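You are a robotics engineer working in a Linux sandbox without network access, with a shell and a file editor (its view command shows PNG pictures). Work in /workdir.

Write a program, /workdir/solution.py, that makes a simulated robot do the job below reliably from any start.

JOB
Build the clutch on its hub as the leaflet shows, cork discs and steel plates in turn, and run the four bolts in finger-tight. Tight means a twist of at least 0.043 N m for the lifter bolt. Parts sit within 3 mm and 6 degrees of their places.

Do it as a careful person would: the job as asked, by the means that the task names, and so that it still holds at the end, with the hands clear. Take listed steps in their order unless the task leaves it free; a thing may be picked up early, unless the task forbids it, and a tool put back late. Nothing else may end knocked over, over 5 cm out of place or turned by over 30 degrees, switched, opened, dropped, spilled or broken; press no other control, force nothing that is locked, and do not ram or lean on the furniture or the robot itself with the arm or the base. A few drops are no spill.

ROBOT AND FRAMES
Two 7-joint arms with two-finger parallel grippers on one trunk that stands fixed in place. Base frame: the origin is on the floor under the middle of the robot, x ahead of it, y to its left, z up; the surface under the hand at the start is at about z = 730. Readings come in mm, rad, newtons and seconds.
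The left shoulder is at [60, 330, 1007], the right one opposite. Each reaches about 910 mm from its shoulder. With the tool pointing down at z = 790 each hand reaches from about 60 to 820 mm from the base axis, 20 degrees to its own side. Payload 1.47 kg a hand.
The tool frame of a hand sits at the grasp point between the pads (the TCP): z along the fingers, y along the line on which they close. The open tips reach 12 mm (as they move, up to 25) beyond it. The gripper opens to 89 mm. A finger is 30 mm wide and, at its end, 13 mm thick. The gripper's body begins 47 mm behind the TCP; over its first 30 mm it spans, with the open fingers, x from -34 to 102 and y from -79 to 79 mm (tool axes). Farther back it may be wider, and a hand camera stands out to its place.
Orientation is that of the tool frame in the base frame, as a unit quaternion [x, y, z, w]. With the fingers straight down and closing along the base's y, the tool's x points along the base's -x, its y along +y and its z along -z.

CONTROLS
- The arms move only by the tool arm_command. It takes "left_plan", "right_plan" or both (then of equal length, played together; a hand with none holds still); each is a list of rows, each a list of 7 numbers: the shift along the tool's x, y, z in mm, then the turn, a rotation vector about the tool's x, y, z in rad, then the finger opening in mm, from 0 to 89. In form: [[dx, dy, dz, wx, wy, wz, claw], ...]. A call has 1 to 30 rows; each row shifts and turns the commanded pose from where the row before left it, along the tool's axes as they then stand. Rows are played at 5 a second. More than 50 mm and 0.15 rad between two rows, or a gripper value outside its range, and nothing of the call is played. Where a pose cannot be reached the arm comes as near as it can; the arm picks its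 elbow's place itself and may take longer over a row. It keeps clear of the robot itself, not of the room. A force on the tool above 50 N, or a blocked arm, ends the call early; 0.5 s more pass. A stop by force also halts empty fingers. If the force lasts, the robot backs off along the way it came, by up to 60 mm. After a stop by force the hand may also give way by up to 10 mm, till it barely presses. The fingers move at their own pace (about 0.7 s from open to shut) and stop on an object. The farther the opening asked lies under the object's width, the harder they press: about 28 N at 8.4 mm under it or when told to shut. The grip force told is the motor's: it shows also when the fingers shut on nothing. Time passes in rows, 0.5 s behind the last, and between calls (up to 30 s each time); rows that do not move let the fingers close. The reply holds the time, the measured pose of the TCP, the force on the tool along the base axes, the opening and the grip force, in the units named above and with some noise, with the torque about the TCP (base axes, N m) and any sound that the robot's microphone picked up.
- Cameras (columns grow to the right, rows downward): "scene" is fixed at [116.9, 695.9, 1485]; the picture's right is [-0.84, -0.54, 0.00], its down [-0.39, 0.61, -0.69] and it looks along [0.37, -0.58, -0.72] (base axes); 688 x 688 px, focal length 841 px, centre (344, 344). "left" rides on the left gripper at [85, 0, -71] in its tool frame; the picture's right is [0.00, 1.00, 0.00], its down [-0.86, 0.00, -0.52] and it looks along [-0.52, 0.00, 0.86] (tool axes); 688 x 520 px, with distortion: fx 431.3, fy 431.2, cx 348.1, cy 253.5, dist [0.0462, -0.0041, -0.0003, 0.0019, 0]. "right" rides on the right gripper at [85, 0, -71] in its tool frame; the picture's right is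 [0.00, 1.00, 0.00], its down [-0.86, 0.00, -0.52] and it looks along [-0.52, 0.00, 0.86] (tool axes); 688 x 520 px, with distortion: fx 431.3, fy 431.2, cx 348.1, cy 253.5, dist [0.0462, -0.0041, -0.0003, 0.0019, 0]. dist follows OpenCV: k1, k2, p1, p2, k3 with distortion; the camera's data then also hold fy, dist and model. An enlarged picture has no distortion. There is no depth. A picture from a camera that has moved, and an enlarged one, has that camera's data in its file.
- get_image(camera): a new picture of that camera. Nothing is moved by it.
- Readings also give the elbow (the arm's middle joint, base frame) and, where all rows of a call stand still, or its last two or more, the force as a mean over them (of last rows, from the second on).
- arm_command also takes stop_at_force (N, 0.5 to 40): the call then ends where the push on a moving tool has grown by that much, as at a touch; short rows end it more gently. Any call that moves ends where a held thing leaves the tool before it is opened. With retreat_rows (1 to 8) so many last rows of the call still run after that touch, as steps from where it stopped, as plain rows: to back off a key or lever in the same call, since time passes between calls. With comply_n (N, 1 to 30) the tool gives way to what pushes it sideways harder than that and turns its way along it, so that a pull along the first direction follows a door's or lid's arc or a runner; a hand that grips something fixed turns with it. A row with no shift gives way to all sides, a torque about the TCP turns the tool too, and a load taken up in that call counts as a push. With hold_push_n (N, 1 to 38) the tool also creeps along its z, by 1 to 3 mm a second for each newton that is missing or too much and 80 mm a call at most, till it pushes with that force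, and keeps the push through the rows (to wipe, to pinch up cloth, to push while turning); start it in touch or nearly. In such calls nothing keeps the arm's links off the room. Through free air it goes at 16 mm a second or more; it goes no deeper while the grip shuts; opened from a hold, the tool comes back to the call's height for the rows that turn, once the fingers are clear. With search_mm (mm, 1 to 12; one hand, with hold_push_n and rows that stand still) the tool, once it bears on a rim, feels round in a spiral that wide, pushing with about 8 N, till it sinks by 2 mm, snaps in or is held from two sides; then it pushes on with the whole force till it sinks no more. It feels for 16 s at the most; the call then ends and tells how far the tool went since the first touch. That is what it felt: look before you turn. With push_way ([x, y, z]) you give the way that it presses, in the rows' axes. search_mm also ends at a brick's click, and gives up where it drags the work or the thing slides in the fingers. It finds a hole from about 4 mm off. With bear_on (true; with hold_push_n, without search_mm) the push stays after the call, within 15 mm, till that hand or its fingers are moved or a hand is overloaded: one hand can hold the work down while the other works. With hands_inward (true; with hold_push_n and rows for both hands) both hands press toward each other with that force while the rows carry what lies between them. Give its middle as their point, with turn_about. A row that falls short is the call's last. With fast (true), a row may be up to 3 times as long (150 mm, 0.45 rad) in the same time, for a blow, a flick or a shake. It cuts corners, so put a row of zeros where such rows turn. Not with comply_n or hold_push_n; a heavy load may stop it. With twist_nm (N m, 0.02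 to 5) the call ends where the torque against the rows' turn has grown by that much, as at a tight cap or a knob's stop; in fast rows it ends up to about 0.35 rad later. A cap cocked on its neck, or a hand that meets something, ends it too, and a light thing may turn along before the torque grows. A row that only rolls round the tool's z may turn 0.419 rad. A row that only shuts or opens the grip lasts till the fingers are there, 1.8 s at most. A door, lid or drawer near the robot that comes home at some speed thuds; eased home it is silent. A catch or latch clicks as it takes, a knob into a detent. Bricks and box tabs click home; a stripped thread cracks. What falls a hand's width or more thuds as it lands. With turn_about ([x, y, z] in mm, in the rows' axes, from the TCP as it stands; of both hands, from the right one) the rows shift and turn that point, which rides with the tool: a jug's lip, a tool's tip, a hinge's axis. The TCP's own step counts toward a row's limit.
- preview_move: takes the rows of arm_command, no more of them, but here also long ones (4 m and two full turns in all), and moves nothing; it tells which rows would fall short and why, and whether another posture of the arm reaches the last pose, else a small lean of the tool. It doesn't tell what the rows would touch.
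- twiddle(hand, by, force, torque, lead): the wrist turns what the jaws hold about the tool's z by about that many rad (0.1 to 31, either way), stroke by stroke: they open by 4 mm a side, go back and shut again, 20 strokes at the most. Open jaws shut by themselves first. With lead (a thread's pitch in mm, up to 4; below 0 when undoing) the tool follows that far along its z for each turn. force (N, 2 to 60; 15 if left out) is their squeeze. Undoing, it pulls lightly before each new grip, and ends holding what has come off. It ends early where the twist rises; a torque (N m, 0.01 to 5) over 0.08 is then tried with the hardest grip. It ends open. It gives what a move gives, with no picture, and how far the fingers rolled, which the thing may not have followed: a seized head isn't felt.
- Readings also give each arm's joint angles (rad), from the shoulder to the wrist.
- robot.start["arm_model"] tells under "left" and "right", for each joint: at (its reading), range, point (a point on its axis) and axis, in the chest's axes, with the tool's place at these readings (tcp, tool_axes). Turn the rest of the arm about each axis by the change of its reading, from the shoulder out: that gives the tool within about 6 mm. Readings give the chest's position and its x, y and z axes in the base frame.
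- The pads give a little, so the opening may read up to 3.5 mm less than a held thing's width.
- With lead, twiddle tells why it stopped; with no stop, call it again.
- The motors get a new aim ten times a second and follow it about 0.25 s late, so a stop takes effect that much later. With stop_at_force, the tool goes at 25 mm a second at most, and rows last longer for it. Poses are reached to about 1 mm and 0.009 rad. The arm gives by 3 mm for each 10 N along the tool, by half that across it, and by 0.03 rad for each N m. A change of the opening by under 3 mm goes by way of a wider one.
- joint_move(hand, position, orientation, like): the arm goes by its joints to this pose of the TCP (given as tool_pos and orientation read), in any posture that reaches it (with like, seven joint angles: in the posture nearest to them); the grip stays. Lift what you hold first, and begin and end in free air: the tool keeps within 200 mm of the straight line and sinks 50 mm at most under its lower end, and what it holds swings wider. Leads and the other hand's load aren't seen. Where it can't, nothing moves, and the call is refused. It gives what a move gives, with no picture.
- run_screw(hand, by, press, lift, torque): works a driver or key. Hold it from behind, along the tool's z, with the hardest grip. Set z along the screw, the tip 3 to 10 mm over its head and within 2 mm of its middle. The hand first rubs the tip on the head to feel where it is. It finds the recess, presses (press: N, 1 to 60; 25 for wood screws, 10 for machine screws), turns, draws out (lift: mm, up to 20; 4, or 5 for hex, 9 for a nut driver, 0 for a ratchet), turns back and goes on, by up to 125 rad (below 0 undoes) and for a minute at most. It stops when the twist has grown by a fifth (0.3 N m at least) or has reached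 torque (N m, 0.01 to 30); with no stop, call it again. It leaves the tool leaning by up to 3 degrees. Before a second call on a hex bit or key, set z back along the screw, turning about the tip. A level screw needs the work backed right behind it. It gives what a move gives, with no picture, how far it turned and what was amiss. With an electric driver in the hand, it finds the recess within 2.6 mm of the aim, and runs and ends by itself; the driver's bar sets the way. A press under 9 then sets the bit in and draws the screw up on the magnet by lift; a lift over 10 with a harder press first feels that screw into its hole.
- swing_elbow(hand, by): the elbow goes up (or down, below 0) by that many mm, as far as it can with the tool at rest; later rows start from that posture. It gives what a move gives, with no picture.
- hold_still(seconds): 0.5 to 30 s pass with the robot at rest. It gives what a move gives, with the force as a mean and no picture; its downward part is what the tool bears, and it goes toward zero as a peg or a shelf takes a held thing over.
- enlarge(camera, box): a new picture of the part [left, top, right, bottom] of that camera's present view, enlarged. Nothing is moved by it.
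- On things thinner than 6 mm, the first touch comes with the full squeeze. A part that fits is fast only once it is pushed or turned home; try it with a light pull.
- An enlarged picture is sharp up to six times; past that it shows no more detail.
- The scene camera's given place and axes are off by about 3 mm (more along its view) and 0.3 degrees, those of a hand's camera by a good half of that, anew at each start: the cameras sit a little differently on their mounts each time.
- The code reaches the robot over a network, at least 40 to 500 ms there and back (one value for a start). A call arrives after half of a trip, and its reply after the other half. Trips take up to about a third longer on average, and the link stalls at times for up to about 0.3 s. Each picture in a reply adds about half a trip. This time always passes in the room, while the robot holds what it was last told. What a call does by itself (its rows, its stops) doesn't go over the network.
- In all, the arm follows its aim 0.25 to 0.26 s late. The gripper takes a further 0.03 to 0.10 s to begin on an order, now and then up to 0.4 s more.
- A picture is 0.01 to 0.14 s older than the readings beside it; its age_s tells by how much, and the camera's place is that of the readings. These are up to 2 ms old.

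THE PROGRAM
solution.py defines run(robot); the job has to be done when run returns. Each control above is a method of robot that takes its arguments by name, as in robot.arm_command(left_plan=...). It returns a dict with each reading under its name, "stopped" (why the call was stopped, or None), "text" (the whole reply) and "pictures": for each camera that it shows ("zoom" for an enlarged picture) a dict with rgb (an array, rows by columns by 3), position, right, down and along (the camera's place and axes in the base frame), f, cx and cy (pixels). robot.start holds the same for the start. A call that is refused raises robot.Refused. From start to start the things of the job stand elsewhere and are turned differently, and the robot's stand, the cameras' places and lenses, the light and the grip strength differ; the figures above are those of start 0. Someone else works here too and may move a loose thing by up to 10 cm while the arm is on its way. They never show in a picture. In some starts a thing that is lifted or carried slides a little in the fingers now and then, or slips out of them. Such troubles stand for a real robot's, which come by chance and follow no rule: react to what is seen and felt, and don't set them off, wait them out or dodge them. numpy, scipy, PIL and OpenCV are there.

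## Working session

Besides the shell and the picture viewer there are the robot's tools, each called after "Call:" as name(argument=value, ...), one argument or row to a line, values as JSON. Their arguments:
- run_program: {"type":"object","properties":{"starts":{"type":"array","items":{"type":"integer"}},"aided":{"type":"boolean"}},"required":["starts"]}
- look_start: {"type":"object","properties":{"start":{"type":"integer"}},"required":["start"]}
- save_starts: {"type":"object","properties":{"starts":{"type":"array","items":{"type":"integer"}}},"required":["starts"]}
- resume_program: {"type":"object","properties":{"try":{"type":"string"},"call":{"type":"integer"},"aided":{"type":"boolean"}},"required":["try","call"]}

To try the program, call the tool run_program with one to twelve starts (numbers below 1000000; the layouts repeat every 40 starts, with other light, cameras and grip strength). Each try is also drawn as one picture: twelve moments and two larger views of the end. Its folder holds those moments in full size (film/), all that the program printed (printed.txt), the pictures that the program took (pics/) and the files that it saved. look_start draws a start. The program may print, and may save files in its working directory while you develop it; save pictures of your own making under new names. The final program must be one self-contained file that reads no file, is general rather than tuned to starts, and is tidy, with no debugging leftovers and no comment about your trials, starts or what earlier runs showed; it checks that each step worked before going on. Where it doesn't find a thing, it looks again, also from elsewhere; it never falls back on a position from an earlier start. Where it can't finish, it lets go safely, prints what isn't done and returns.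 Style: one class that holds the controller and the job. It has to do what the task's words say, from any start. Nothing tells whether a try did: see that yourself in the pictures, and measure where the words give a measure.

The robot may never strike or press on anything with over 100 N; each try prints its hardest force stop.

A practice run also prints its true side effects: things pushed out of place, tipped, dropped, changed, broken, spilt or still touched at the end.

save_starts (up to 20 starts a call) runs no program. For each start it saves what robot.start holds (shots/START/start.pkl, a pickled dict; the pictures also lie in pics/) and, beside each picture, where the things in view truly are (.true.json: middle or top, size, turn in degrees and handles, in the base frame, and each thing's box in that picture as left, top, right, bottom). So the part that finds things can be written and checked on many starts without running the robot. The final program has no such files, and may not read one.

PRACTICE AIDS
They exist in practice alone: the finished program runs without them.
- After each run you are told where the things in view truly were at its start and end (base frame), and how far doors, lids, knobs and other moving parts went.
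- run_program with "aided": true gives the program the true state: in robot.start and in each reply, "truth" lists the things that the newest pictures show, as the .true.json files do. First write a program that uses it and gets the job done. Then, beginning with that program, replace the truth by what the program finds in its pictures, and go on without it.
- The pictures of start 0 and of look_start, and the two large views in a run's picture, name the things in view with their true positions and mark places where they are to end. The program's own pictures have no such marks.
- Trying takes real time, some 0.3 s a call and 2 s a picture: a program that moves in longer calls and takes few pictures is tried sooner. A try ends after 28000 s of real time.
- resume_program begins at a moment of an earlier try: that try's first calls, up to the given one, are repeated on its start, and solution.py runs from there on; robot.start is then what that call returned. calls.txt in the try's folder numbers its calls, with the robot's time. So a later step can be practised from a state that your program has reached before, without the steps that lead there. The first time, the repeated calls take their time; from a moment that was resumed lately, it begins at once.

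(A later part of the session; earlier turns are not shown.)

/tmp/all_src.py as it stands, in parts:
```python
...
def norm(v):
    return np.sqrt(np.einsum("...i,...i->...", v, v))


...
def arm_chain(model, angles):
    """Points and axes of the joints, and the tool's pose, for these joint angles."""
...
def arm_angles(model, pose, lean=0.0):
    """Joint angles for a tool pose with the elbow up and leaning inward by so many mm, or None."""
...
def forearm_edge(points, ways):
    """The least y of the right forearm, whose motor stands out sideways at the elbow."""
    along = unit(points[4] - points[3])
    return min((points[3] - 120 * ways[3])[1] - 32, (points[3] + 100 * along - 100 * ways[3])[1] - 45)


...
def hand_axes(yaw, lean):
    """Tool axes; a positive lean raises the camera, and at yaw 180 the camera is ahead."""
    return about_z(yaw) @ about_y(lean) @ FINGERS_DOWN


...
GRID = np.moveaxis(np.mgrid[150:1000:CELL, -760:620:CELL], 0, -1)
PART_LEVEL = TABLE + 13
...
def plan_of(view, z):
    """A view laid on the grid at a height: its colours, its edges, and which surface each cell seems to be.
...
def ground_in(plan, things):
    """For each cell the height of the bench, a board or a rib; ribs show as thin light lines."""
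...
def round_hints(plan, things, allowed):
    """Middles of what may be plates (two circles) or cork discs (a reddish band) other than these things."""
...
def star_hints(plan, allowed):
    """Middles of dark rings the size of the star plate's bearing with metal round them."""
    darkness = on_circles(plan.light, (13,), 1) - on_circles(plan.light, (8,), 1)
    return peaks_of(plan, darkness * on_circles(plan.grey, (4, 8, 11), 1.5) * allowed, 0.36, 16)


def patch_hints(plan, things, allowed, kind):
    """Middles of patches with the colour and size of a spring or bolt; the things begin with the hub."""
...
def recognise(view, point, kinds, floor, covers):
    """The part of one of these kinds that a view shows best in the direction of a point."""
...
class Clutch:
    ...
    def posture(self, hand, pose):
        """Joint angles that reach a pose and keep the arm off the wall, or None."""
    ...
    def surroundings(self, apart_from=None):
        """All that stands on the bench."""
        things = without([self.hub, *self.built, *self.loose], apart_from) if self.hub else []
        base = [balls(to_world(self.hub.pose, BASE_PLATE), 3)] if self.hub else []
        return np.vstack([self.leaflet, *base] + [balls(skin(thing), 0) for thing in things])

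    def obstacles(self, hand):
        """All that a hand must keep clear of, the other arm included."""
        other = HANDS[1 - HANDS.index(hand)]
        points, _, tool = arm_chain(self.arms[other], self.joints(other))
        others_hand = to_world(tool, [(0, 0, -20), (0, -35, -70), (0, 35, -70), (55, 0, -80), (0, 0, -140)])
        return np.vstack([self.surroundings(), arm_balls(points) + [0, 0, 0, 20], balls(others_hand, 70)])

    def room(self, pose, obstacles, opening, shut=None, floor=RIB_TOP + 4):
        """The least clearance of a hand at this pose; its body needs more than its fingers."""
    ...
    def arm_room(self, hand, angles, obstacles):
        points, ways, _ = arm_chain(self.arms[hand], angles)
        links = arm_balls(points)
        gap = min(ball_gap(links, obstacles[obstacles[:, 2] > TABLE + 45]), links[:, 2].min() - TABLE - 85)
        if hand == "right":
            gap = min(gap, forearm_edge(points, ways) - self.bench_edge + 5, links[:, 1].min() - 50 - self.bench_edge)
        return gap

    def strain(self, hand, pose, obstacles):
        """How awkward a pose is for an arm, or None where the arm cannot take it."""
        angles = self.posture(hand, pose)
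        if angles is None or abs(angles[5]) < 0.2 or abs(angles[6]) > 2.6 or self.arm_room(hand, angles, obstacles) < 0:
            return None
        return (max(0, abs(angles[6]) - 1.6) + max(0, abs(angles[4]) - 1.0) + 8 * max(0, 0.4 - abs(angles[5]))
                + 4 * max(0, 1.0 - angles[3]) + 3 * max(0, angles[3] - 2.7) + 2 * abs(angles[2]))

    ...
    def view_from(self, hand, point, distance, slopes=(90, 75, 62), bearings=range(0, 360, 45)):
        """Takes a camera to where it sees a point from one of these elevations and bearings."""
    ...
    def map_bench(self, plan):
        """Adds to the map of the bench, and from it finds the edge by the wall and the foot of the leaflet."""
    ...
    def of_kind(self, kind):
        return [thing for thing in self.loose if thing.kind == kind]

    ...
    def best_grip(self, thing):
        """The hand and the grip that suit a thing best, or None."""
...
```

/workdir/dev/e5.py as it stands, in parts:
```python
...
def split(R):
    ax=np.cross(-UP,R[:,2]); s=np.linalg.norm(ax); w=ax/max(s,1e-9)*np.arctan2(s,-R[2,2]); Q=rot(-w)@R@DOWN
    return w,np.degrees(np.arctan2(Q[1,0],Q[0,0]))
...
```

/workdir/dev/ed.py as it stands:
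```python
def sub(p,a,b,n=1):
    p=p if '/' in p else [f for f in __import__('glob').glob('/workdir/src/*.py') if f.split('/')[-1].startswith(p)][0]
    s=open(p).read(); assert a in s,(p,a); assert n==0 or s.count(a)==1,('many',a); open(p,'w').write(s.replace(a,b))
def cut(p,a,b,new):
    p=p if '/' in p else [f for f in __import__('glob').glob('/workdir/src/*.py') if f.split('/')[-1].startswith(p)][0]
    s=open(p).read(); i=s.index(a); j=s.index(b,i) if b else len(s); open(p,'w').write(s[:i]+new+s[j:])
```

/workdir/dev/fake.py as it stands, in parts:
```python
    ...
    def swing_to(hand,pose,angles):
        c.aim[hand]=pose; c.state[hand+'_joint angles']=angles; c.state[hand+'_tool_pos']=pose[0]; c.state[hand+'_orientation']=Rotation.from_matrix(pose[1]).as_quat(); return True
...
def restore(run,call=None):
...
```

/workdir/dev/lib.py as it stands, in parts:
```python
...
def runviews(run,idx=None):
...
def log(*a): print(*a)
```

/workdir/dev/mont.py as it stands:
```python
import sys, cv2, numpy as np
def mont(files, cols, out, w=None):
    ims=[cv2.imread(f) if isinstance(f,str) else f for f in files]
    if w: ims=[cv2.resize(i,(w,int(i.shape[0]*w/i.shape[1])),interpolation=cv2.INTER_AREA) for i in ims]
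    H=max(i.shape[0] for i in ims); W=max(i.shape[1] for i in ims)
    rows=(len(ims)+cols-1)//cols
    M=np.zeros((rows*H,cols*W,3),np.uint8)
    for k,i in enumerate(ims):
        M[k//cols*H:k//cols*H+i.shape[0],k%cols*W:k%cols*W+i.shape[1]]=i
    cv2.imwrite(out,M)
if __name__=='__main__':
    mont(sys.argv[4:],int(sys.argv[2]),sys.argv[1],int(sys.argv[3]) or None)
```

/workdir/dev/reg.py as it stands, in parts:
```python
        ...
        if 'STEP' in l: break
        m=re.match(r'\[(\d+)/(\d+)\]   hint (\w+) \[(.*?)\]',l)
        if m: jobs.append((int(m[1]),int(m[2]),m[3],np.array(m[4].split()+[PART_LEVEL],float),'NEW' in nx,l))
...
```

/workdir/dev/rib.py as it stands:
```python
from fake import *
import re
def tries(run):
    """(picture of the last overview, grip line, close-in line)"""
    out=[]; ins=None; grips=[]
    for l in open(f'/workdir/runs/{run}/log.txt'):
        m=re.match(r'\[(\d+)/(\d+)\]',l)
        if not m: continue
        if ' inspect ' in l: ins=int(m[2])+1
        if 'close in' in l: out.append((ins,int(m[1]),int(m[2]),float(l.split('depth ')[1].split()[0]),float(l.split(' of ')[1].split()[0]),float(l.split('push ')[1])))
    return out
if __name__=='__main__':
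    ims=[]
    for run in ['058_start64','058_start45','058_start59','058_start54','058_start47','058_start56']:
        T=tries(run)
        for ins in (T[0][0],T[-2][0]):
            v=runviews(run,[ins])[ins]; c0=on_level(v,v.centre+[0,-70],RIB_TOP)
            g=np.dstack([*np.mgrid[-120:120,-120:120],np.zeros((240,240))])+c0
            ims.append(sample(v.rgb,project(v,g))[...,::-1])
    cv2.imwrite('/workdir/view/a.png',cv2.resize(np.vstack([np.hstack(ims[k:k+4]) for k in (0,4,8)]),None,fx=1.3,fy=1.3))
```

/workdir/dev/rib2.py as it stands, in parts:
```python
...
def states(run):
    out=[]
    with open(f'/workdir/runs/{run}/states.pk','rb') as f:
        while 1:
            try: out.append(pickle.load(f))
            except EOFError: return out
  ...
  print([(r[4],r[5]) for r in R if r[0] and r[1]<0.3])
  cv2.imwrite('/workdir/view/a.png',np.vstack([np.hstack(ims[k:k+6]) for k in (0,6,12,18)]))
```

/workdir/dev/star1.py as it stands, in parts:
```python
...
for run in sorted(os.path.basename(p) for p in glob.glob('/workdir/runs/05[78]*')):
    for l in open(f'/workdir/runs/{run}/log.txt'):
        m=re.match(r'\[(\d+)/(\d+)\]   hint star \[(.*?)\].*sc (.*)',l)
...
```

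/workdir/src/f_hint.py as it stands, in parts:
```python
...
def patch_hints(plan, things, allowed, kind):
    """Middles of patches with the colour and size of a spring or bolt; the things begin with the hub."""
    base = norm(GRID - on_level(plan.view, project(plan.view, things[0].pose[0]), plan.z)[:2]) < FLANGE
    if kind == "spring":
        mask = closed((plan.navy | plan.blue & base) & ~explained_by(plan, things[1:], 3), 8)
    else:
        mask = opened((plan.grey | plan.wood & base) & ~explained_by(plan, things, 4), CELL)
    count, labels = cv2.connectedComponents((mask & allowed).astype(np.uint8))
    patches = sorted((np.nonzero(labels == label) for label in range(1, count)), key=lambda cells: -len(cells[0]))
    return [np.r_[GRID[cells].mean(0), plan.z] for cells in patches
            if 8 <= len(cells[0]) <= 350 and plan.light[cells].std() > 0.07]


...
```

```bash
cd /workdir/dev; cat > prof1.py <<'EOF'
from fake import *
import cProfile,pstats,re
from rib2 import states
run='058_start58'
L=open(f'/workdir/runs/{run}/log.txt').read().split('\n')
from collections import Counter
import glob
cnt=Counter()
for r in glob.glob('/workdir/runs/058*/log.txt'):
    LL=open(r).read().split('\n')
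    for l,nx in zip(LL,LL[1:]):
        m=re.match(r'\[(\d+)/(\d+)\]   hint (\w+)',l)
        if m: cnt[m[3],'NEW' in nx]+=1
        for k in ('inspect','again','travel','carry','grip','load sc','RESULT'):
            if re.match(r'\[\d+/\d+\] +'+k,l): cnt[k]+=1
print(cnt)
c=restore(run,125)
l=[l for l in L if 'hint bolt' in l][2]; print(l)
m=re.match(r'\[(\d+)/(\d+)\]   hint (\w+) \[(.*?)\]',l); v=runviews(run,[int(m[2])])[int(m[2])]
def tm(name,f,prof=False):
    t=time.time(); r=f(); print(name,'%.2f'%(time.time()-t))
    if prof:
        p=cProfile.Profile(); p.runcall(f); pstats.Stats(p).sort_stats('tottime').print_stats(8)
    return r
tm('bolt',lambda:recognise(v,np.array(m[4].split()+[PART_LEVEL],float),('bolt',),TABLE+3,[c.hub]),True)
l=[l for l in L if 'inspect' in l][1]; n=int(l.split('/')[1].split(']')[0])+1; v=runviews(run,[n])[n]
plan=tm('plan',lambda:plan_of(v,PART_LEVEL))
tm('map',lambda:c.map_bench(plan))
tm('ground',lambda:ground_in(plan,c.loose))
tm('round',lambda:round_hints(plan,[c.hub]+c.loose,c.area))
tm('star',lambda:star_hints(plan,c.area))
tm('patch',lambda:patch_hints(plan,[c.hub]+c.loose,c.area,'bolt'))
tm('view',lambda:c.view_from('right',np.array([450,-200,730.]),250),True)
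tm('grip',lambda:c.best_grip(c.of_kind('cork')[0]),True)
EOF
OPENBLAS_NUM_THREADS=1 python3 prof1.py 2>&1 | grep -v '^$' | cut -c1-170
```

```text
Counter({'again': 793, 'travel': 534, ('bolt', False): 282, 'inspect': 268, 'grip': 135, ('cork', False): 113, ('cork', True): 112, 'load sc': 85, ('spring', True): 47, (
[31/24]   hint bolt [633.68 -92.91] proof 0.55 bolt [632.97 -94.19 732.02] tilt 0.3 yaw -18.7 sc 0.63
bolt 0.18
         17102 function calls in 0.123 seconds
   Ordered by: internal time
   List reduced from 163 to 8 due to restriction <8>
   ncalls  tottime  percall  cumtime  percall filename:lineno(function)
        2    0.033    0.016    0.059    0.030 /tmp/all_src.py:413(search_pose)
       38    0.006    0.000    0.009    0.000 /tmp/all_src.py:281(behind_tubes)
      369    0.005    0.000    0.005    0.000 {method 'reduce' of 'numpy.ufunc' objects}
       37    0.005    0.000    0.012    0.000 /tmp/all_src.py:364(edge_profiles)
       38    0.005    0.000    0.030    0.001 /tmp/all_src.py:333(outline)
       79    0.005    0.000    0.005    0.000 {remap}
plan 0.13
map 0.02
ground 0.02
peaks []
round 0.25
peaks [[324, -54, 38]]
star 0.14
patch 0.01
travel right 0 [ 403.42 -173.51  885.08] [ 32. -17.   0. 152. -33.  38.  87.]
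view 1.83
travel right 0 [ 403.42 -173.51  885.08] [ 32. -17.   0. 152. -33.  38.  87.]
         493354 function calls (493343 primitive calls) in 2.562 seconds
   Ordered by: internal time
   List reduced from 223 to 8 due to restriction <8>
   ncalls  tottime  percall  cumtime  percall filename:lineno(function)
     2654    0.590    0.000    1.077    0.000 /tmp/all_src.py:577(arm_chain)
    21065    0.359    0.000    0.359    0.000 {Rodrigues}
      338    0.231    0.001    1.967    0.006 /tmp/all_src.py:589(arm_angles)
    35259    0.092    0.000    0.092    0.000 {built-in method numpy.array}
grip left cork cost 0.8 room 7.7 at [296.26 -10.56 739.42] below 4.5 width 19.7 clash -2.5 z [ 0.16 -0.03 -0.99]
grip 0.35
grip left cork cost 0.8 room 7.7 at [296.26 -10.56 739.42] below 4.5 width 19.7 clash -2.5 z [ 0.16 -0.03 -0.99]
         57631 function calls (57625 primitive calls) in 0.425 seconds
   Ordered by: internal time
   List reduced from 190 to 8 due to restriction <8>
   ncalls  tottime  percall  cumtime  percall filename:lineno(function)
      574    0.052    0.000    0.052    0.000 {method 'reduce' of 'numpy.ufunc' objects}
      188    0.045    0.000    0.083    0.000 /tmp/all_src.py:577(arm_chain)
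       26    0.034    0.001    0.094    0.004 /tmp/all_src.py:655(box_gaps)
     1797    0.033    0.000    0.033    0.000 {Rodrigues}
      241    0.019    0.000    0.019    0.000 {built-in method numpy._core._multiarray_umath.c_einsum}
       24    0.017    0.001    0.157    0.007 /tmp/all_src.py:589(arm_angles)
       26    0.015    0.001    0.136    0.005 /tmp/all_src.py:1137(room)
```

```bash
cd /workdir/dev; cat > bh.py <<'EOF'
from rib2 import *
D=[]
for run in sorted(os.path.basename(p) for p in glob.glob('/workdir/runs/058*')):
    L=open(f'/workdir/runs/{run}/log.txt').read().split('\n'); jobs=[]; ins=None
    for l,nx in zip(L,L[1:]):
        m=re.match(r'\[(\d+)/(\d+)\] inspect',l)
        if m: ins=int(m[2])+1
        m=re.match(r'\[(\d+)/(\d+)\]   hint bolt \[(.*?)\] proof (\S+).*sc (.*)',l)
        if m: jobs.append((int(m[1]),int(m[2]),ins,np.array(m[3].split()+[PART_LEVEL],float),'NEW' in nx,float(m[4]),float(m[5])))
    V=runviews(run,[j[1] for j in jobs]); S=states(run)
    for j in jobs:
        v=V[j[1]]; D.append((run,j,cv2.resize(v.rgb,None,fx=.25,fy=.25,interpolation=cv2.INTER_AREA)))
pickle.dump(D,open('/tmp/bolts.pk','wb'))
F=[d for d in D if not d[1][4]]
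print(len(D),len(F),sum(d[1][6]>0.46 and d[1][5]>0.36 for d in F))
ims=[]
for run,j,im in F[::3][:96]:
    im=im[...,::-1].copy(); cv2.putText(im,'%s/%d %.2f'%(run[-2:],j[1],j[6]),(2,14),0,.45,(0,255,255),1); ims.append(im)
mont(ims,12,'/workdir/view/a.png',150)
EOF
python3 bh.py
```

```text
328 282 0
```

View /workdir/view/a.png

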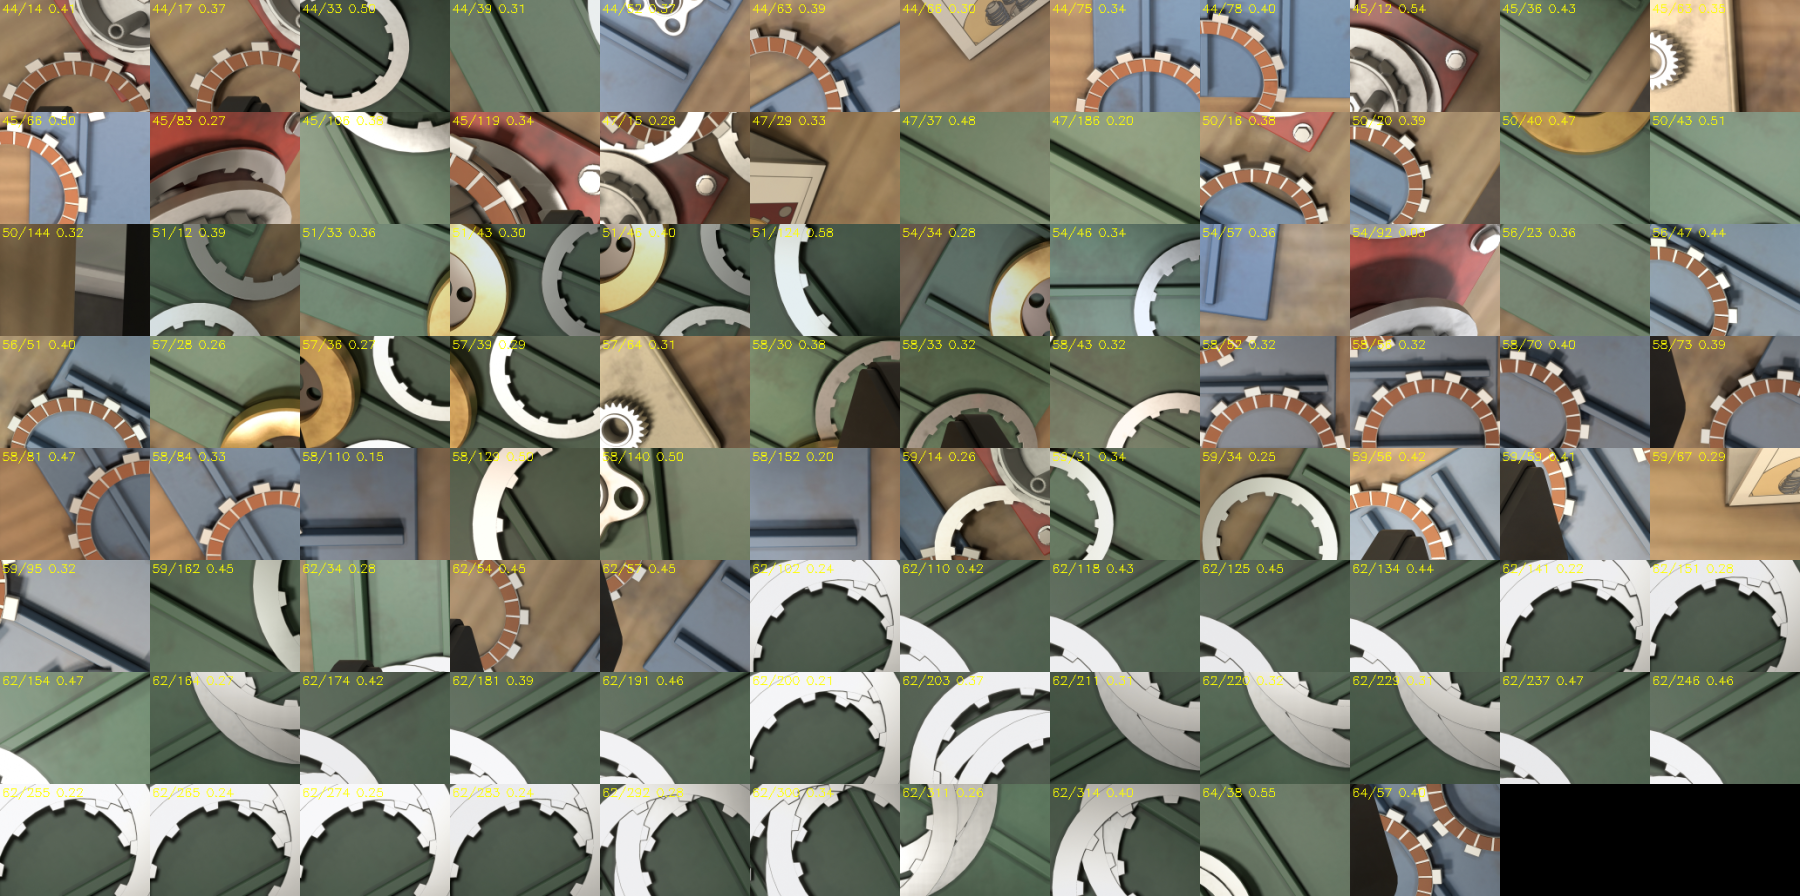

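```bash
cd /workdir/dev; cat > bh2.py <<'EOF'
from rib2 import *
import lib
lib.log=lambda *a:0
D=pickle.load(open('/tmp/bolts.pk','rb')); P={}
R=[]
for run,j,im in D:
    if (run,j[2]) not in P:
        if not any(k[0]==run for k in P): P={}; V=runviews(run,[d[1][2] for d in D if d[0]==run])
        P[run,j[2]]=plan_of(V[j[2]],PART_LEVEL)
    plan=P[run,j[2]]; d=norm(GRID-j[3][:2])
    m=(d<8)&plan.shown; ring=(d>10)&(d<20)&plan.shown
    g=m&(plan.grey|plan.wood)
    cork=((plan.tint[...,0]>0.33)&(d<20)&plan.shown).sum()
    R.append((j[4],plan.light[g].max()-np.median(plan.light[plan.shown]) if g.any() else 9,plan.light[g].mean()-np.median(plan.light[ring]) if g.any() else 9,cork,run[-2:],j[1]))
print('true',sorted((round(float(r[1]),2),round(float(r[2]),2),int(r[3])) for r in R if r[0]))
F=np.array([r[1:4] for r in R if not r[0]]); print(np.percentile(F[:,0],range(0,101,10)),np.percentile(F[:,1],range(0,101,10)))
EOF
OPENBLAS_NUM_THREADS=1 python3 bh2.py
```

```text
true [(-0.32, 0.0, 209), (0.46, 0.09, 0), (0.48, 0.18, 0), (0.48, 0.19, 33), (0.49, 0.2, 0), (0.5, 0.07, 0), (0.5, 0.15, 0), (0.5, 0.23, 0), (0.52, 0.08, 0), (0.53, 0.26, 0), (0.54, 0.18, 0), (0.54, 0.25, 0), (0.55, 0.11, 0), (0.55, 0.13, 0), (0.55, 0.14, 0), (0.55, 0.23, 0), (0.56, 0.19, 0), (0.58, 0.04, 1), (0.58, 0.14, 0), (0.59, -0.01, 8), (0.59, 0.02, 0), (0.59, 0.07, 25), (0.59, 0.21, 0), (0.59, 0.26, 0), (0.6, 0.27, 0), (0.61, 0.1, 0), (0.61, 0.16, 0), (0.61, 0.16, 0), (0.61, 0.2, 0), (0.62, 0.13, 0), (0.62, 0.23, 22), (0.63, 0.19, 0), (0.65, 0.19, 0), (0.66, 0.17, 0), (0.67, 0.05, 0), (0.67, 0.25, 0), (0.7, 0.05, 0), (0.7, 0.24, 0), (0.71, 0.11, 0), (0.71, 0.21, 0), (0.71, 0.26, 16), (0.74, -0.11, 0), (0.75, 0.18, 0), (0.78, 0.18, 0), (0.78, 0.23, 55), (0.81, 0.19, 0)]
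[-0.61 -0.01  0.08  0.15  0.2   0.25  0.35  0.45  0.53  0.63  9.  ] [-0.92 -0.24 -0.2  -0.15 -0.1  -0.04  0.04  0.09  0.16  0.24  9.  ]
```

```bash
cd /workdir/dev; python3 - <<'EOF'
from ed import *
sub('f_hint',"""    count, labels = cv2.connectedComponents((mask & allowed).astype(np.uint8))
""","""    glints = base | (plan.light > np.median(plan.light[plan.shown]) + 0.3) | (kind == "spring")
    count, labels = cv2.connectedComponents((mask & allowed).astype(np.uint8))
""")
sub('f_hint',"and plan.light[cells].std() > 0.07]","and plan.light[cells].std() > 0.07 and glints[cells].any()]")
EOF
python3 - <<'EOF'
from fake import *
c=restore('058_start50',140)
print(np.degrees(c.arms['right'].limits).round(), c.bench_edge, c.hub.pose[0])
ob=c.surroundings()
for x,y in ((285,-230),(300,-280),(330,-315),(365,-250),(285,-350),(350,-400),(400,-440)):
    out=[]
    for yaw in range(0,360,45):
        pose=(np.array([x,y,765.]),hand_axes(yaw,0)); a=arm_angles(c.arms['right'],pose)
        if a is None: out.append('--'); continue
        p=c.posture('right',pose); s=c.strain('right',pose,ob)
        out.append('wall' if p is None else 'None' if s is None else '%.1f'%s)
    a=arm_angles(c.arms['right'],(np.array([x,y,765.]),hand_axes(180,0)))
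    print(x,y,out,None if a is None else (np.degrees(a).round(),forearm_edge(*arm_chain(c.arms['right'],a)[:2])))
EOF
grep -n "NO TRAVEL\|grip \|SHOVE\|STEP\|PARK\|LOST" ../runs/058_start50/log.txt | cut -c1-200 | head -70
```

```text
[[-175.  175.]
 [-116.  118.]
 [-175.  175.]
 [  -3.  181.]
 [-175.  175.]
 [ -95.  178.]
 [-175.  175.]] -538.0 [380.26 -74.79 738.  ]
285 -230 ['None', 'None', '1.7', '1.3', '1.3', '1.3', '1.3', '1.6'] (array([ 24., -15.,  -0., 174.,  -0.,  21.,  24.]), np.float64(-482.3643379909305))
300 -280 ['None', '2.2', '1.5', '1.3', '1.3', '1.3', '1.3', '1.8'] (array([ 12., -15.,  -0., 174.,  -0.,  21.,  12.]), np.float64(-485.20549489218473))
330 -315 ['--', '1.9', '1.1', '1.1', '1.1', '1.1', '1.1', '1.8'] (array([  3., -10.,   0., 169.,  -0.,  21.,   3.]), np.float64(-481.94087076955634))
365 -250 ['None', 'None', '0.7', '0.5', '0.5', '0.5', '0.5', '1.0'] (array([ 15.,  -2.,   0., 161.,  -0.,  22.,  15.]), np.float64(-467.85199011942484))
285 -350 ['--', '--', '--', '--', '--', '--', '--', '--'] None
350 -400 ['None', '1.3', '0.7', '0.7', '0.7', '0.7', '1.0', '1.7'] (array([-14.,  -5.,   0., 164.,  -0.,  21., -14.]), np.float64(-491.4700582668494))
400 -440 ['None', '0.4', '0.0', '0.0', '0.0', '0.0', '0.3', 'None'] (array([-18.,   4.,  -0., 153.,  -0.,  23., -18.]), np.float64(-511.0410037867437))
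168:[105/85] STEP 0 cork 223.6 cpu 171
178:[111/89] grip left cork cost 3.9 room 29.6 at [363.35 100.88 744.98] below 4.5 width 19.700000000000003 rough 0.22 z [ 0.1   0.01 -0.99] of 31
179:[111/89] grip right cork cost 3.3 room 29.6 at [363.35 100.88 744.98] below 4.5 width 19.700000000000003 rough 0.22 z [ 0.1   0.01 -0.99] of 39
192:[124/94] grip left cork cost 1.2 room 34.8 at [485.34 139.08 744.89] below 4.5 width 19.700000000000003 rough 0.08 z [-0. -0. -1.] of 40
205:[140/99] STEP 1 steel 293.2 cpu 199
217:[149/106] grip left star cost 1.3 room 2.9 at [ 283.72 -270.35  739.53] below 2 width 46.4 rough 0.26 z [ 0.19  0.16 -0.97] of 23
220:[152/106] NO TRAVEL left [ 276.78 -276.11  774.99] [ 0.19  0.16 -0.97] [-0.25 -0.95 -0.2 ]
231:[160/113] grip left star cost 2.3 room 2.1 at [ 283.9  -270.07  738.86] below 2 width 46.4 rough 0.14 z [ 0.19  0.16 -0.97] of 23
234:[163/113] NO TRAVEL left [ 276.98 -275.85  774.32] [ 0.19  0.16 -0.97] [ 0.95 -0.28  0.14]
245:[171/120] grip left star cost 2.9 room 2.4 at [ 284.34 -269.47  738.88] below 2 width 59.6 rough 0.36 z [ 0.19  0.16 -0.97] of 23
248:[174/120] NO TRAVEL left [ 277.82 -274.87  772.15] [ 0.19  0.16 -0.97] [-0.85 -0.47 -0.24]
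259:[182/127] grip left star cost 4.3 room 1.3 at [ 284.22 -270.2   739.25] below 2 width 59.6 rough 0.19 z [ 0.19  0.16 -0.97] of 22
260:[182/127] SHOVE left star [ 284.7  -269.8   736.82] tilt 14.2 yaw -16.8 sc 0.71 rel [ -96.32 -195.65    2.7 ] way [ 0.64 -0.77  0.  ] 77.0 z [-0. -0. -1.] cost 3.0
265:[190/127] NO TRAVEL left [ 430.  470. 1000.] [ 0.  0. -1.] [ 1. -0.  0.]
286:[204/137] NO TRAVEL left [ 430.  470. 1000.] [ 0.  0. -1.] [ 1. -0.  0.]
300:[215/144] NO TRAVEL left [ 430.  470. 1000.] [ 0.  0. -1.] [ 1. -0.  0.]
314:[226/153] NO TRAVEL left [ 430.  470. 1000.] [ 0.  0. -1.] [ 1. -0.  0.]
325:[234/160] grip right steel cost 15.6 room 1.4 at [ 365.09 -211.19  740.79] below 4.2854041148334545 width 11.0 rough 0.28 z [ 0.49 -0.37 -0.79] of 2
326:[234/160] grip left steel cost 8.4 room 2.2 at [ 353.52 -289.18  745.48] below 6.0 width 11.0 rough 0.12 z [ 0.56  0.12 -0.82] of 14
328:[235/160] NO TRAVEL right [ 430. -368. 1000.] [ 0.  0. -1.] [ 1. -0.  0.]
334:[243/162] NO TRAVEL left [ 430.  470. 1000.] [ 0.  0. -1.] [ 1. -0.  0.]
346:[247/162] NO TRAVEL right [ 433.07 -202.94  864.25] [-0.6  -0.33 -0.73] [-0.23 -0.8   0.55]
348:[248/162] NO TRAVEL right [ 430. -368. 1000.] [ 0.  0. -1.] [ 1. -0.  0.]
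360:[249/162] NO TRAVEL left [ 257.32 -276.11  878.04] [ 0.54  0.16 -0.83] [ 0.84 -0.08  0.53]
372:[250/162] NO TRAVEL left [ 252.95 -222.02  875.9 ] [ 0.56 -0.19 -0.81] [ 0.68 -0.46  0.57]
384:[251/162] NO TRAVEL left [ 263.37 -249.81  884.17] [ 0.49 -0.02 -0.87] [ 0.73 -0.54  0.43]
396:[252/162] NO TRAVEL left [ 246.55 -248.89  874.18] [ 0.6 -0.  -0.8] [ 0.8 -0.   0.6]
397:[252/162] grip right steel cost 15.9 room 0.7 at [ 366.03 -211.85  739.51] below 3.0112600773727536 width 11.0 rough 0.12 z [ 0.49 -0.38 -0.79] of 2
398:[252/162] grip left steel cost 10.3 room 0.5 at [ 354.81 -289.84  744.91] below 6.0 width 11.0 rough 0.10 z [-0.58 -0.33 -0.75] of 14
400:[253/162] NO TRAVEL right [ 430. -368. 1000.] [ 0.  0. -1.] [ 1. -0.  0.]
402:[255/162] NO TRAVEL left [ 356.68 -284.15  783.17] [-0.58 -0.33 -0.75] [-0.73 -0.21  0.65]
404:[256/162] NO TRAVEL left [ 430.  470. 1000.] [ 0.  0. -1.] [ 1. -0.  0.]
416:[259/162] NO TRAVEL right [ 433.07 -202.94  864.25] [-0.6  -0.33 -0.73] [-0.23 -0.8   0.55]
418:[260/162] NO TRAVEL right [ 430. -368. 1000.] [ 0.  0. -1.] [ 1. -0.  0.]
430:[261/162] NO TRAVEL left [ 257.32 -276.11  878.04] [ 0.54  0.16 -0.83] [ 0.84 -0.08  0.53]
442:[262/162] NO TRAVEL left [ 252.95 -222.02  875.9 ] [ 0.56 -0.19 -0.81] [ 0.68 -0.46  0.57]
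454:[263/162] NO TRAVEL left [ 263.37 -249.81  884.17] [ 0.49 -0.02 -0.87] [ 0.73 -0.54  0.43]
466:[264/162] NO TRAVEL left [ 246.55 -248.89  874.18] [ 0.6 -0.  -0.8] [ 0.8 -0.   0.6]
467:[264/162] grip right steel cost 15.9 room 0.7 at [ 366.03 -211.85  739.51] below 3.0112600773727536 width 11.0 rough 0.12 z [ 0.49 -0.38 -0.79] of 2
468:[264/162] grip left steel cost 10.8 room -0.2 at [ 302.8  -274.51  737.87] below 3.0 width 13.800000000000004 rough 0.12 z [ 0.11 -0.08 -0.99] of 14
470:[265/162] NO TRAVEL right [ 430. -368. 1000.] [ 0.  0. -1.] [ 1. -0.  0.]
479:[275/165] NO TRAVEL left [485.93  90.64 775.25] [ 0.  0. -1.] [ 0.6 -0.8  0. ]
481:[276/165] NO TRAVEL left [516.08  76.57 775.25] [ 0.  0. -1.] [ 0.99 -0.14  0.  ]
483:[277/165] NO TRAVEL left [474.57 121.92 775.25] [ 0. -0. -1.] [-0.14 -0.99  0.  ]
485:[278/165] NO TRAVEL left [547.36  87.93 775.25] [-0.  0. -1.] [0.8 0.6 0. ]
487:[279/165] NO TRAVEL left [488.64 152.07 775.25] [ 0. -0. -1.] [-0.8 -0.6  0. ]
489:[281/165] PARKED steel [ 331.72 -244.78  739.15] tilt 7.7 yaw 6.5 sc 0.00
491:[284/165] NO TRAVEL left [ 430.  470. 1000.] [ 0.  0. -1.] [ 1. -0.  0.]
493:[285/165] NO TRAVEL right [ 426.73 -219.83  870.35] [-0.63 -0.11 -0.77] [-0.66  0.61  0.45]
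495:[286/165] NO TRAVEL right [ 430. -368. 1000.] [ 0.  0. -1.] [ 1. -0.  0.]
507:[290/165] NO TRAVEL left [ 256.99 -246.7   884.82] [ 0.49 -0.02 -0.87] [ 0.73 -0.54  0.43]
518:[299/172] grip right steel cost 20.5 room 4.1 at [ 357.39 -206.11  739.02] below 3.0 width 11.0 rough 0.64 z [ 0.5  -0.36 -0.79] of 2
519:[299/172] grip left steel cost 10.9 room 4.4 at [ 306.13 -281.52  740.65] below 4.153300447378911 width 11.0 rough 0.22 z [ 0.5  -0.36 -0.79] of 11
546:[324/182] grip left steel cost 7.8 room 11.0 at [ 284.01 -287.    733.73] below 3.226443095679201 width 13.800000000000004 rough 0.44 z [ 0.12 -0.04 -0.99] of 15
549:[327/182] NO TRAVEL left [ 279.43 -285.59  770.52] [ 0.12 -0.04 -0.99] [ 0.5  -0.86  0.1 ]
558:[333/187] grip left steel cost 8.1 room 11.0 at [ 283.21 -287.16  733.6 ] below 3.096373543702157 width 13.800000000000004 rough 0.18 z [ 0.13 -0.04 -0.99] of 18
561:[336/187] NO TRAVEL left [ 278.22 -285.56  770.47] [ 0.13 -0.04 -0.99] [ 0.5  -0.86  0.11]
570:[342/192] grip right steel cost 10.6 room -0.2 at [ 343.81 -226.19  739.35] below 3.0 width 13.800000000000004 rough 0.10 z [ 0.14 -0.04 -0.99] of 2
571:[342/192] grip left steel cost 8.4 room -0.2 at [ 343.81 -226.19  739.35] below 3.0 width 13.800000000000004 rough 0.10 z [ 0.14 -0.04 -0.99] of 20
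584:[359/197] STEP 2 cork 720.3 cpu 391
594:[366/201] grip left cork cost 4.5 room 16.1 at [372.65  54.34 745.51] below 4.5 width 19.700000000000003 rough 0.29 z [ 0.1   0.   -0.99] of 31
595:[366/201] grip right cork cost 4.3 room 29.7 at [372.65  54.34 745.51] below 4.5 width 19.700000000000003 rough 0.29 z [ 0.1   0.   -0.99] of 39
```

```bash
cd /workdir/dev; python3 - <<'EOF'
from lib import *
ims=[cv2.imread(f'/workdir/shots/{s}/pics/000_scene.png') for s in (10,22,7)]
mont(ims,3,'/workdir/view/a.png',600)
EOF
ls ../runs/058_start50
```

```text
calls.txt
film
film.png
log.txt
pics
printed.txt
solution.py
states.pk
views.pk
```

View /workdir/view/a.png

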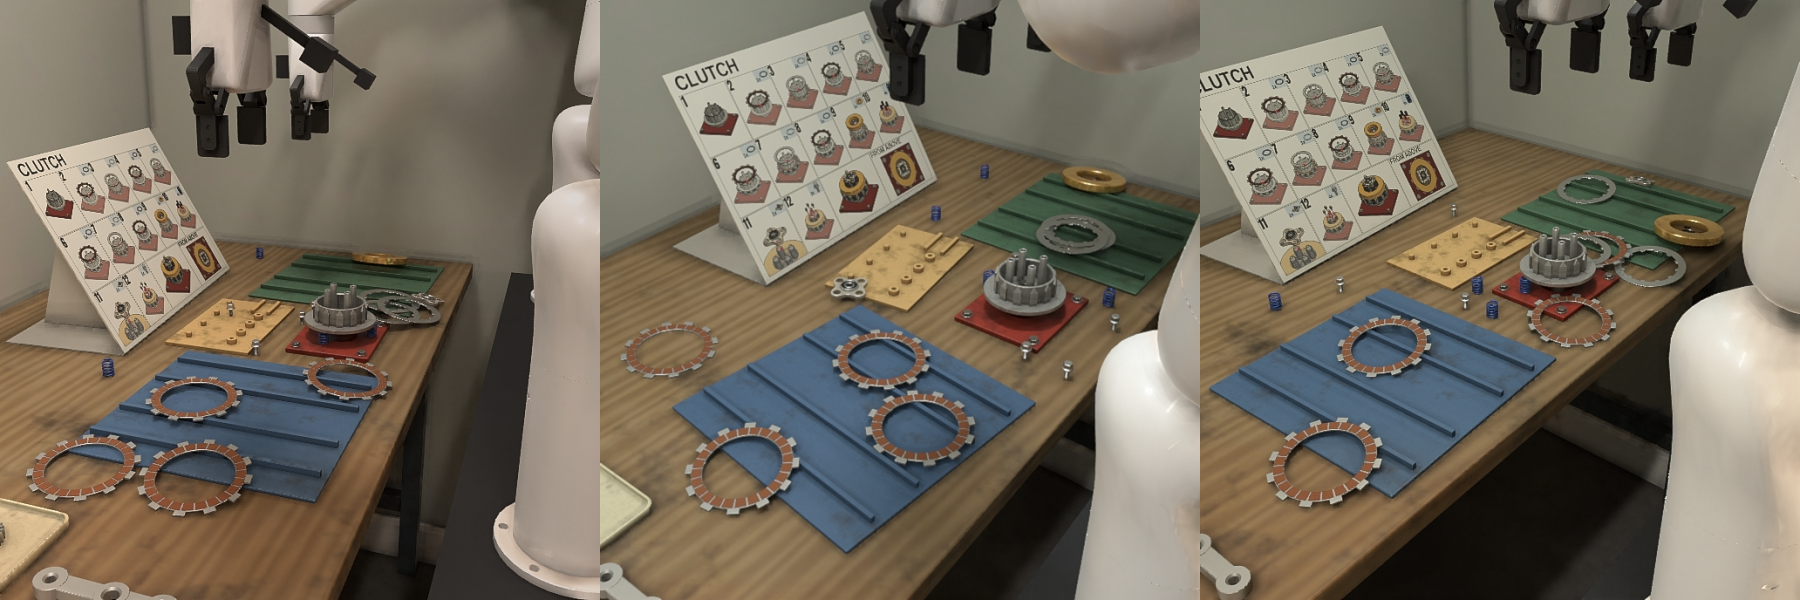

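```bash
cd /workdir/dev; python3 - <<'EOF'
from fake import *
c=restore('058_start50',140)
T=[]
for x,y in ((285,-230),(285,-280),(330,-315),(365,-250),(300,-350),(400,-300),(450,-250),(520,-200)):
    for z in (765,860):
        for yaw in (0,90,180,270):
            pose=(np.array([x,y,z*1.]),hand_axes(yaw,0)); a=c.posture('left',pose)
            if a is not None: T.append((pose,a))
print(len(T))
for x,z,lean in ((430,1000,0),(430,1150,0),(430,1250,0),(550,1150,0),(550,1250,0),(600,1100,0),(500,1200,-30),(550,1250,-45),(600,1300,-60),(520,1180,0)):
    rest=(np.array([x,-368.,z]),hand_axes(180,-lean)); q=c.posture('right',rest)
    if q is None: print(x,z,lean,None); continue
    c.swing_to('right',rest,q); ob=c.obstacles('left'); ob=ob[ob[:,3]>40]
    R=[min(c.room(p,ob,89,floor=0),c.arm_room('left',a,ob)+12) for p,a in T]
    P=arm_chain(c.arms['right'],q)[0]
    print(x,z,lean,rest[1][:,2],np.degrees(q).round(),P[3],P[5],np.percentile(R,(0,10,25,50)).round())
EOF
```

```text
52
430 1000 0 [ 0.  0. -1.] [ -6. -20.   0. 132.  -0.  69.  -6.] [   9.15 -324.78 1299.92] [ 354.38 -360.24 1246.74] [-60. -40. -36. -23.]
430 1150 0 [ 0.  0. -1.] [ -6. -18.   0. 105.  -0.  93.  -6.] [  18.25 -325.72 1301.4 ] [ 354.38 -360.24 1396.74] [-19.  -2.  32.  94.]
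430 1250 0 [ 0.  0. -1.] [ -6. -10.   0.  79.   0. 110.  -6.] [  62.12 -330.22 1304.51] [ 354.38 -360.23 1496.74] [94. 94. 94. 94.]
550 1150 0 [ 0.  0. -1.] [-4.  5.  0. 81. -0. 94. -4.] [ 139.5  -336.2  1293.91] [ 474.21 -362.13 1396.74] [14. 47. 94. 94.]
550 1250 0 [ 0.  0. -1.] [ -4.  21.   0.  40.   0. 119.  -4.] [ 213.95 -341.97 1261.95] [ 474.21 -362.13 1496.74] [85. 91. 94. 94.]
600 1100 0 [ 0.  0. -1.] [-4. 14.  0. 78. -0. 88. -4.] [ 180.44 -338.51 1279.37] [ 524.17 -362.67 1346.74] [18. 35. 94. 94.]
500 1200 -30 [ 0.5  -0.   -0.87] [ -6. -28.  -0. 116.   4.  61.  -7.] [ -27.18 -320.17 1290.98] [ 311.34 -358.32 1375.99] [22. 94. 94. 94.]
550 1250 -45 [ 0.71 -0.   -0.71] [ -6. -26.  -0. 116.   6.  45.  -8.] [ -18.27 -321.93 1293.65] [ 322.33 -357.05 1371.28] [94. 94. 94. 94.]
600 1300 -60 [ 0.87 -0.   -0.5 ] [ -5. -21.  -0. 114.   9.  27. -10.] [   4.15 -325.34 1299.  ] [ 348.94 -354.24 1358.63] [94. 94. 94. 94.]
520 1180 0 [ 0.  0. -1.] [-5.  1.  0. 80. -0. 99. -5.] [ 118.32 -334.84 1298.9 ] [ 444.22 -361.74 1426.73] [14. 94. 94. 94.]
```

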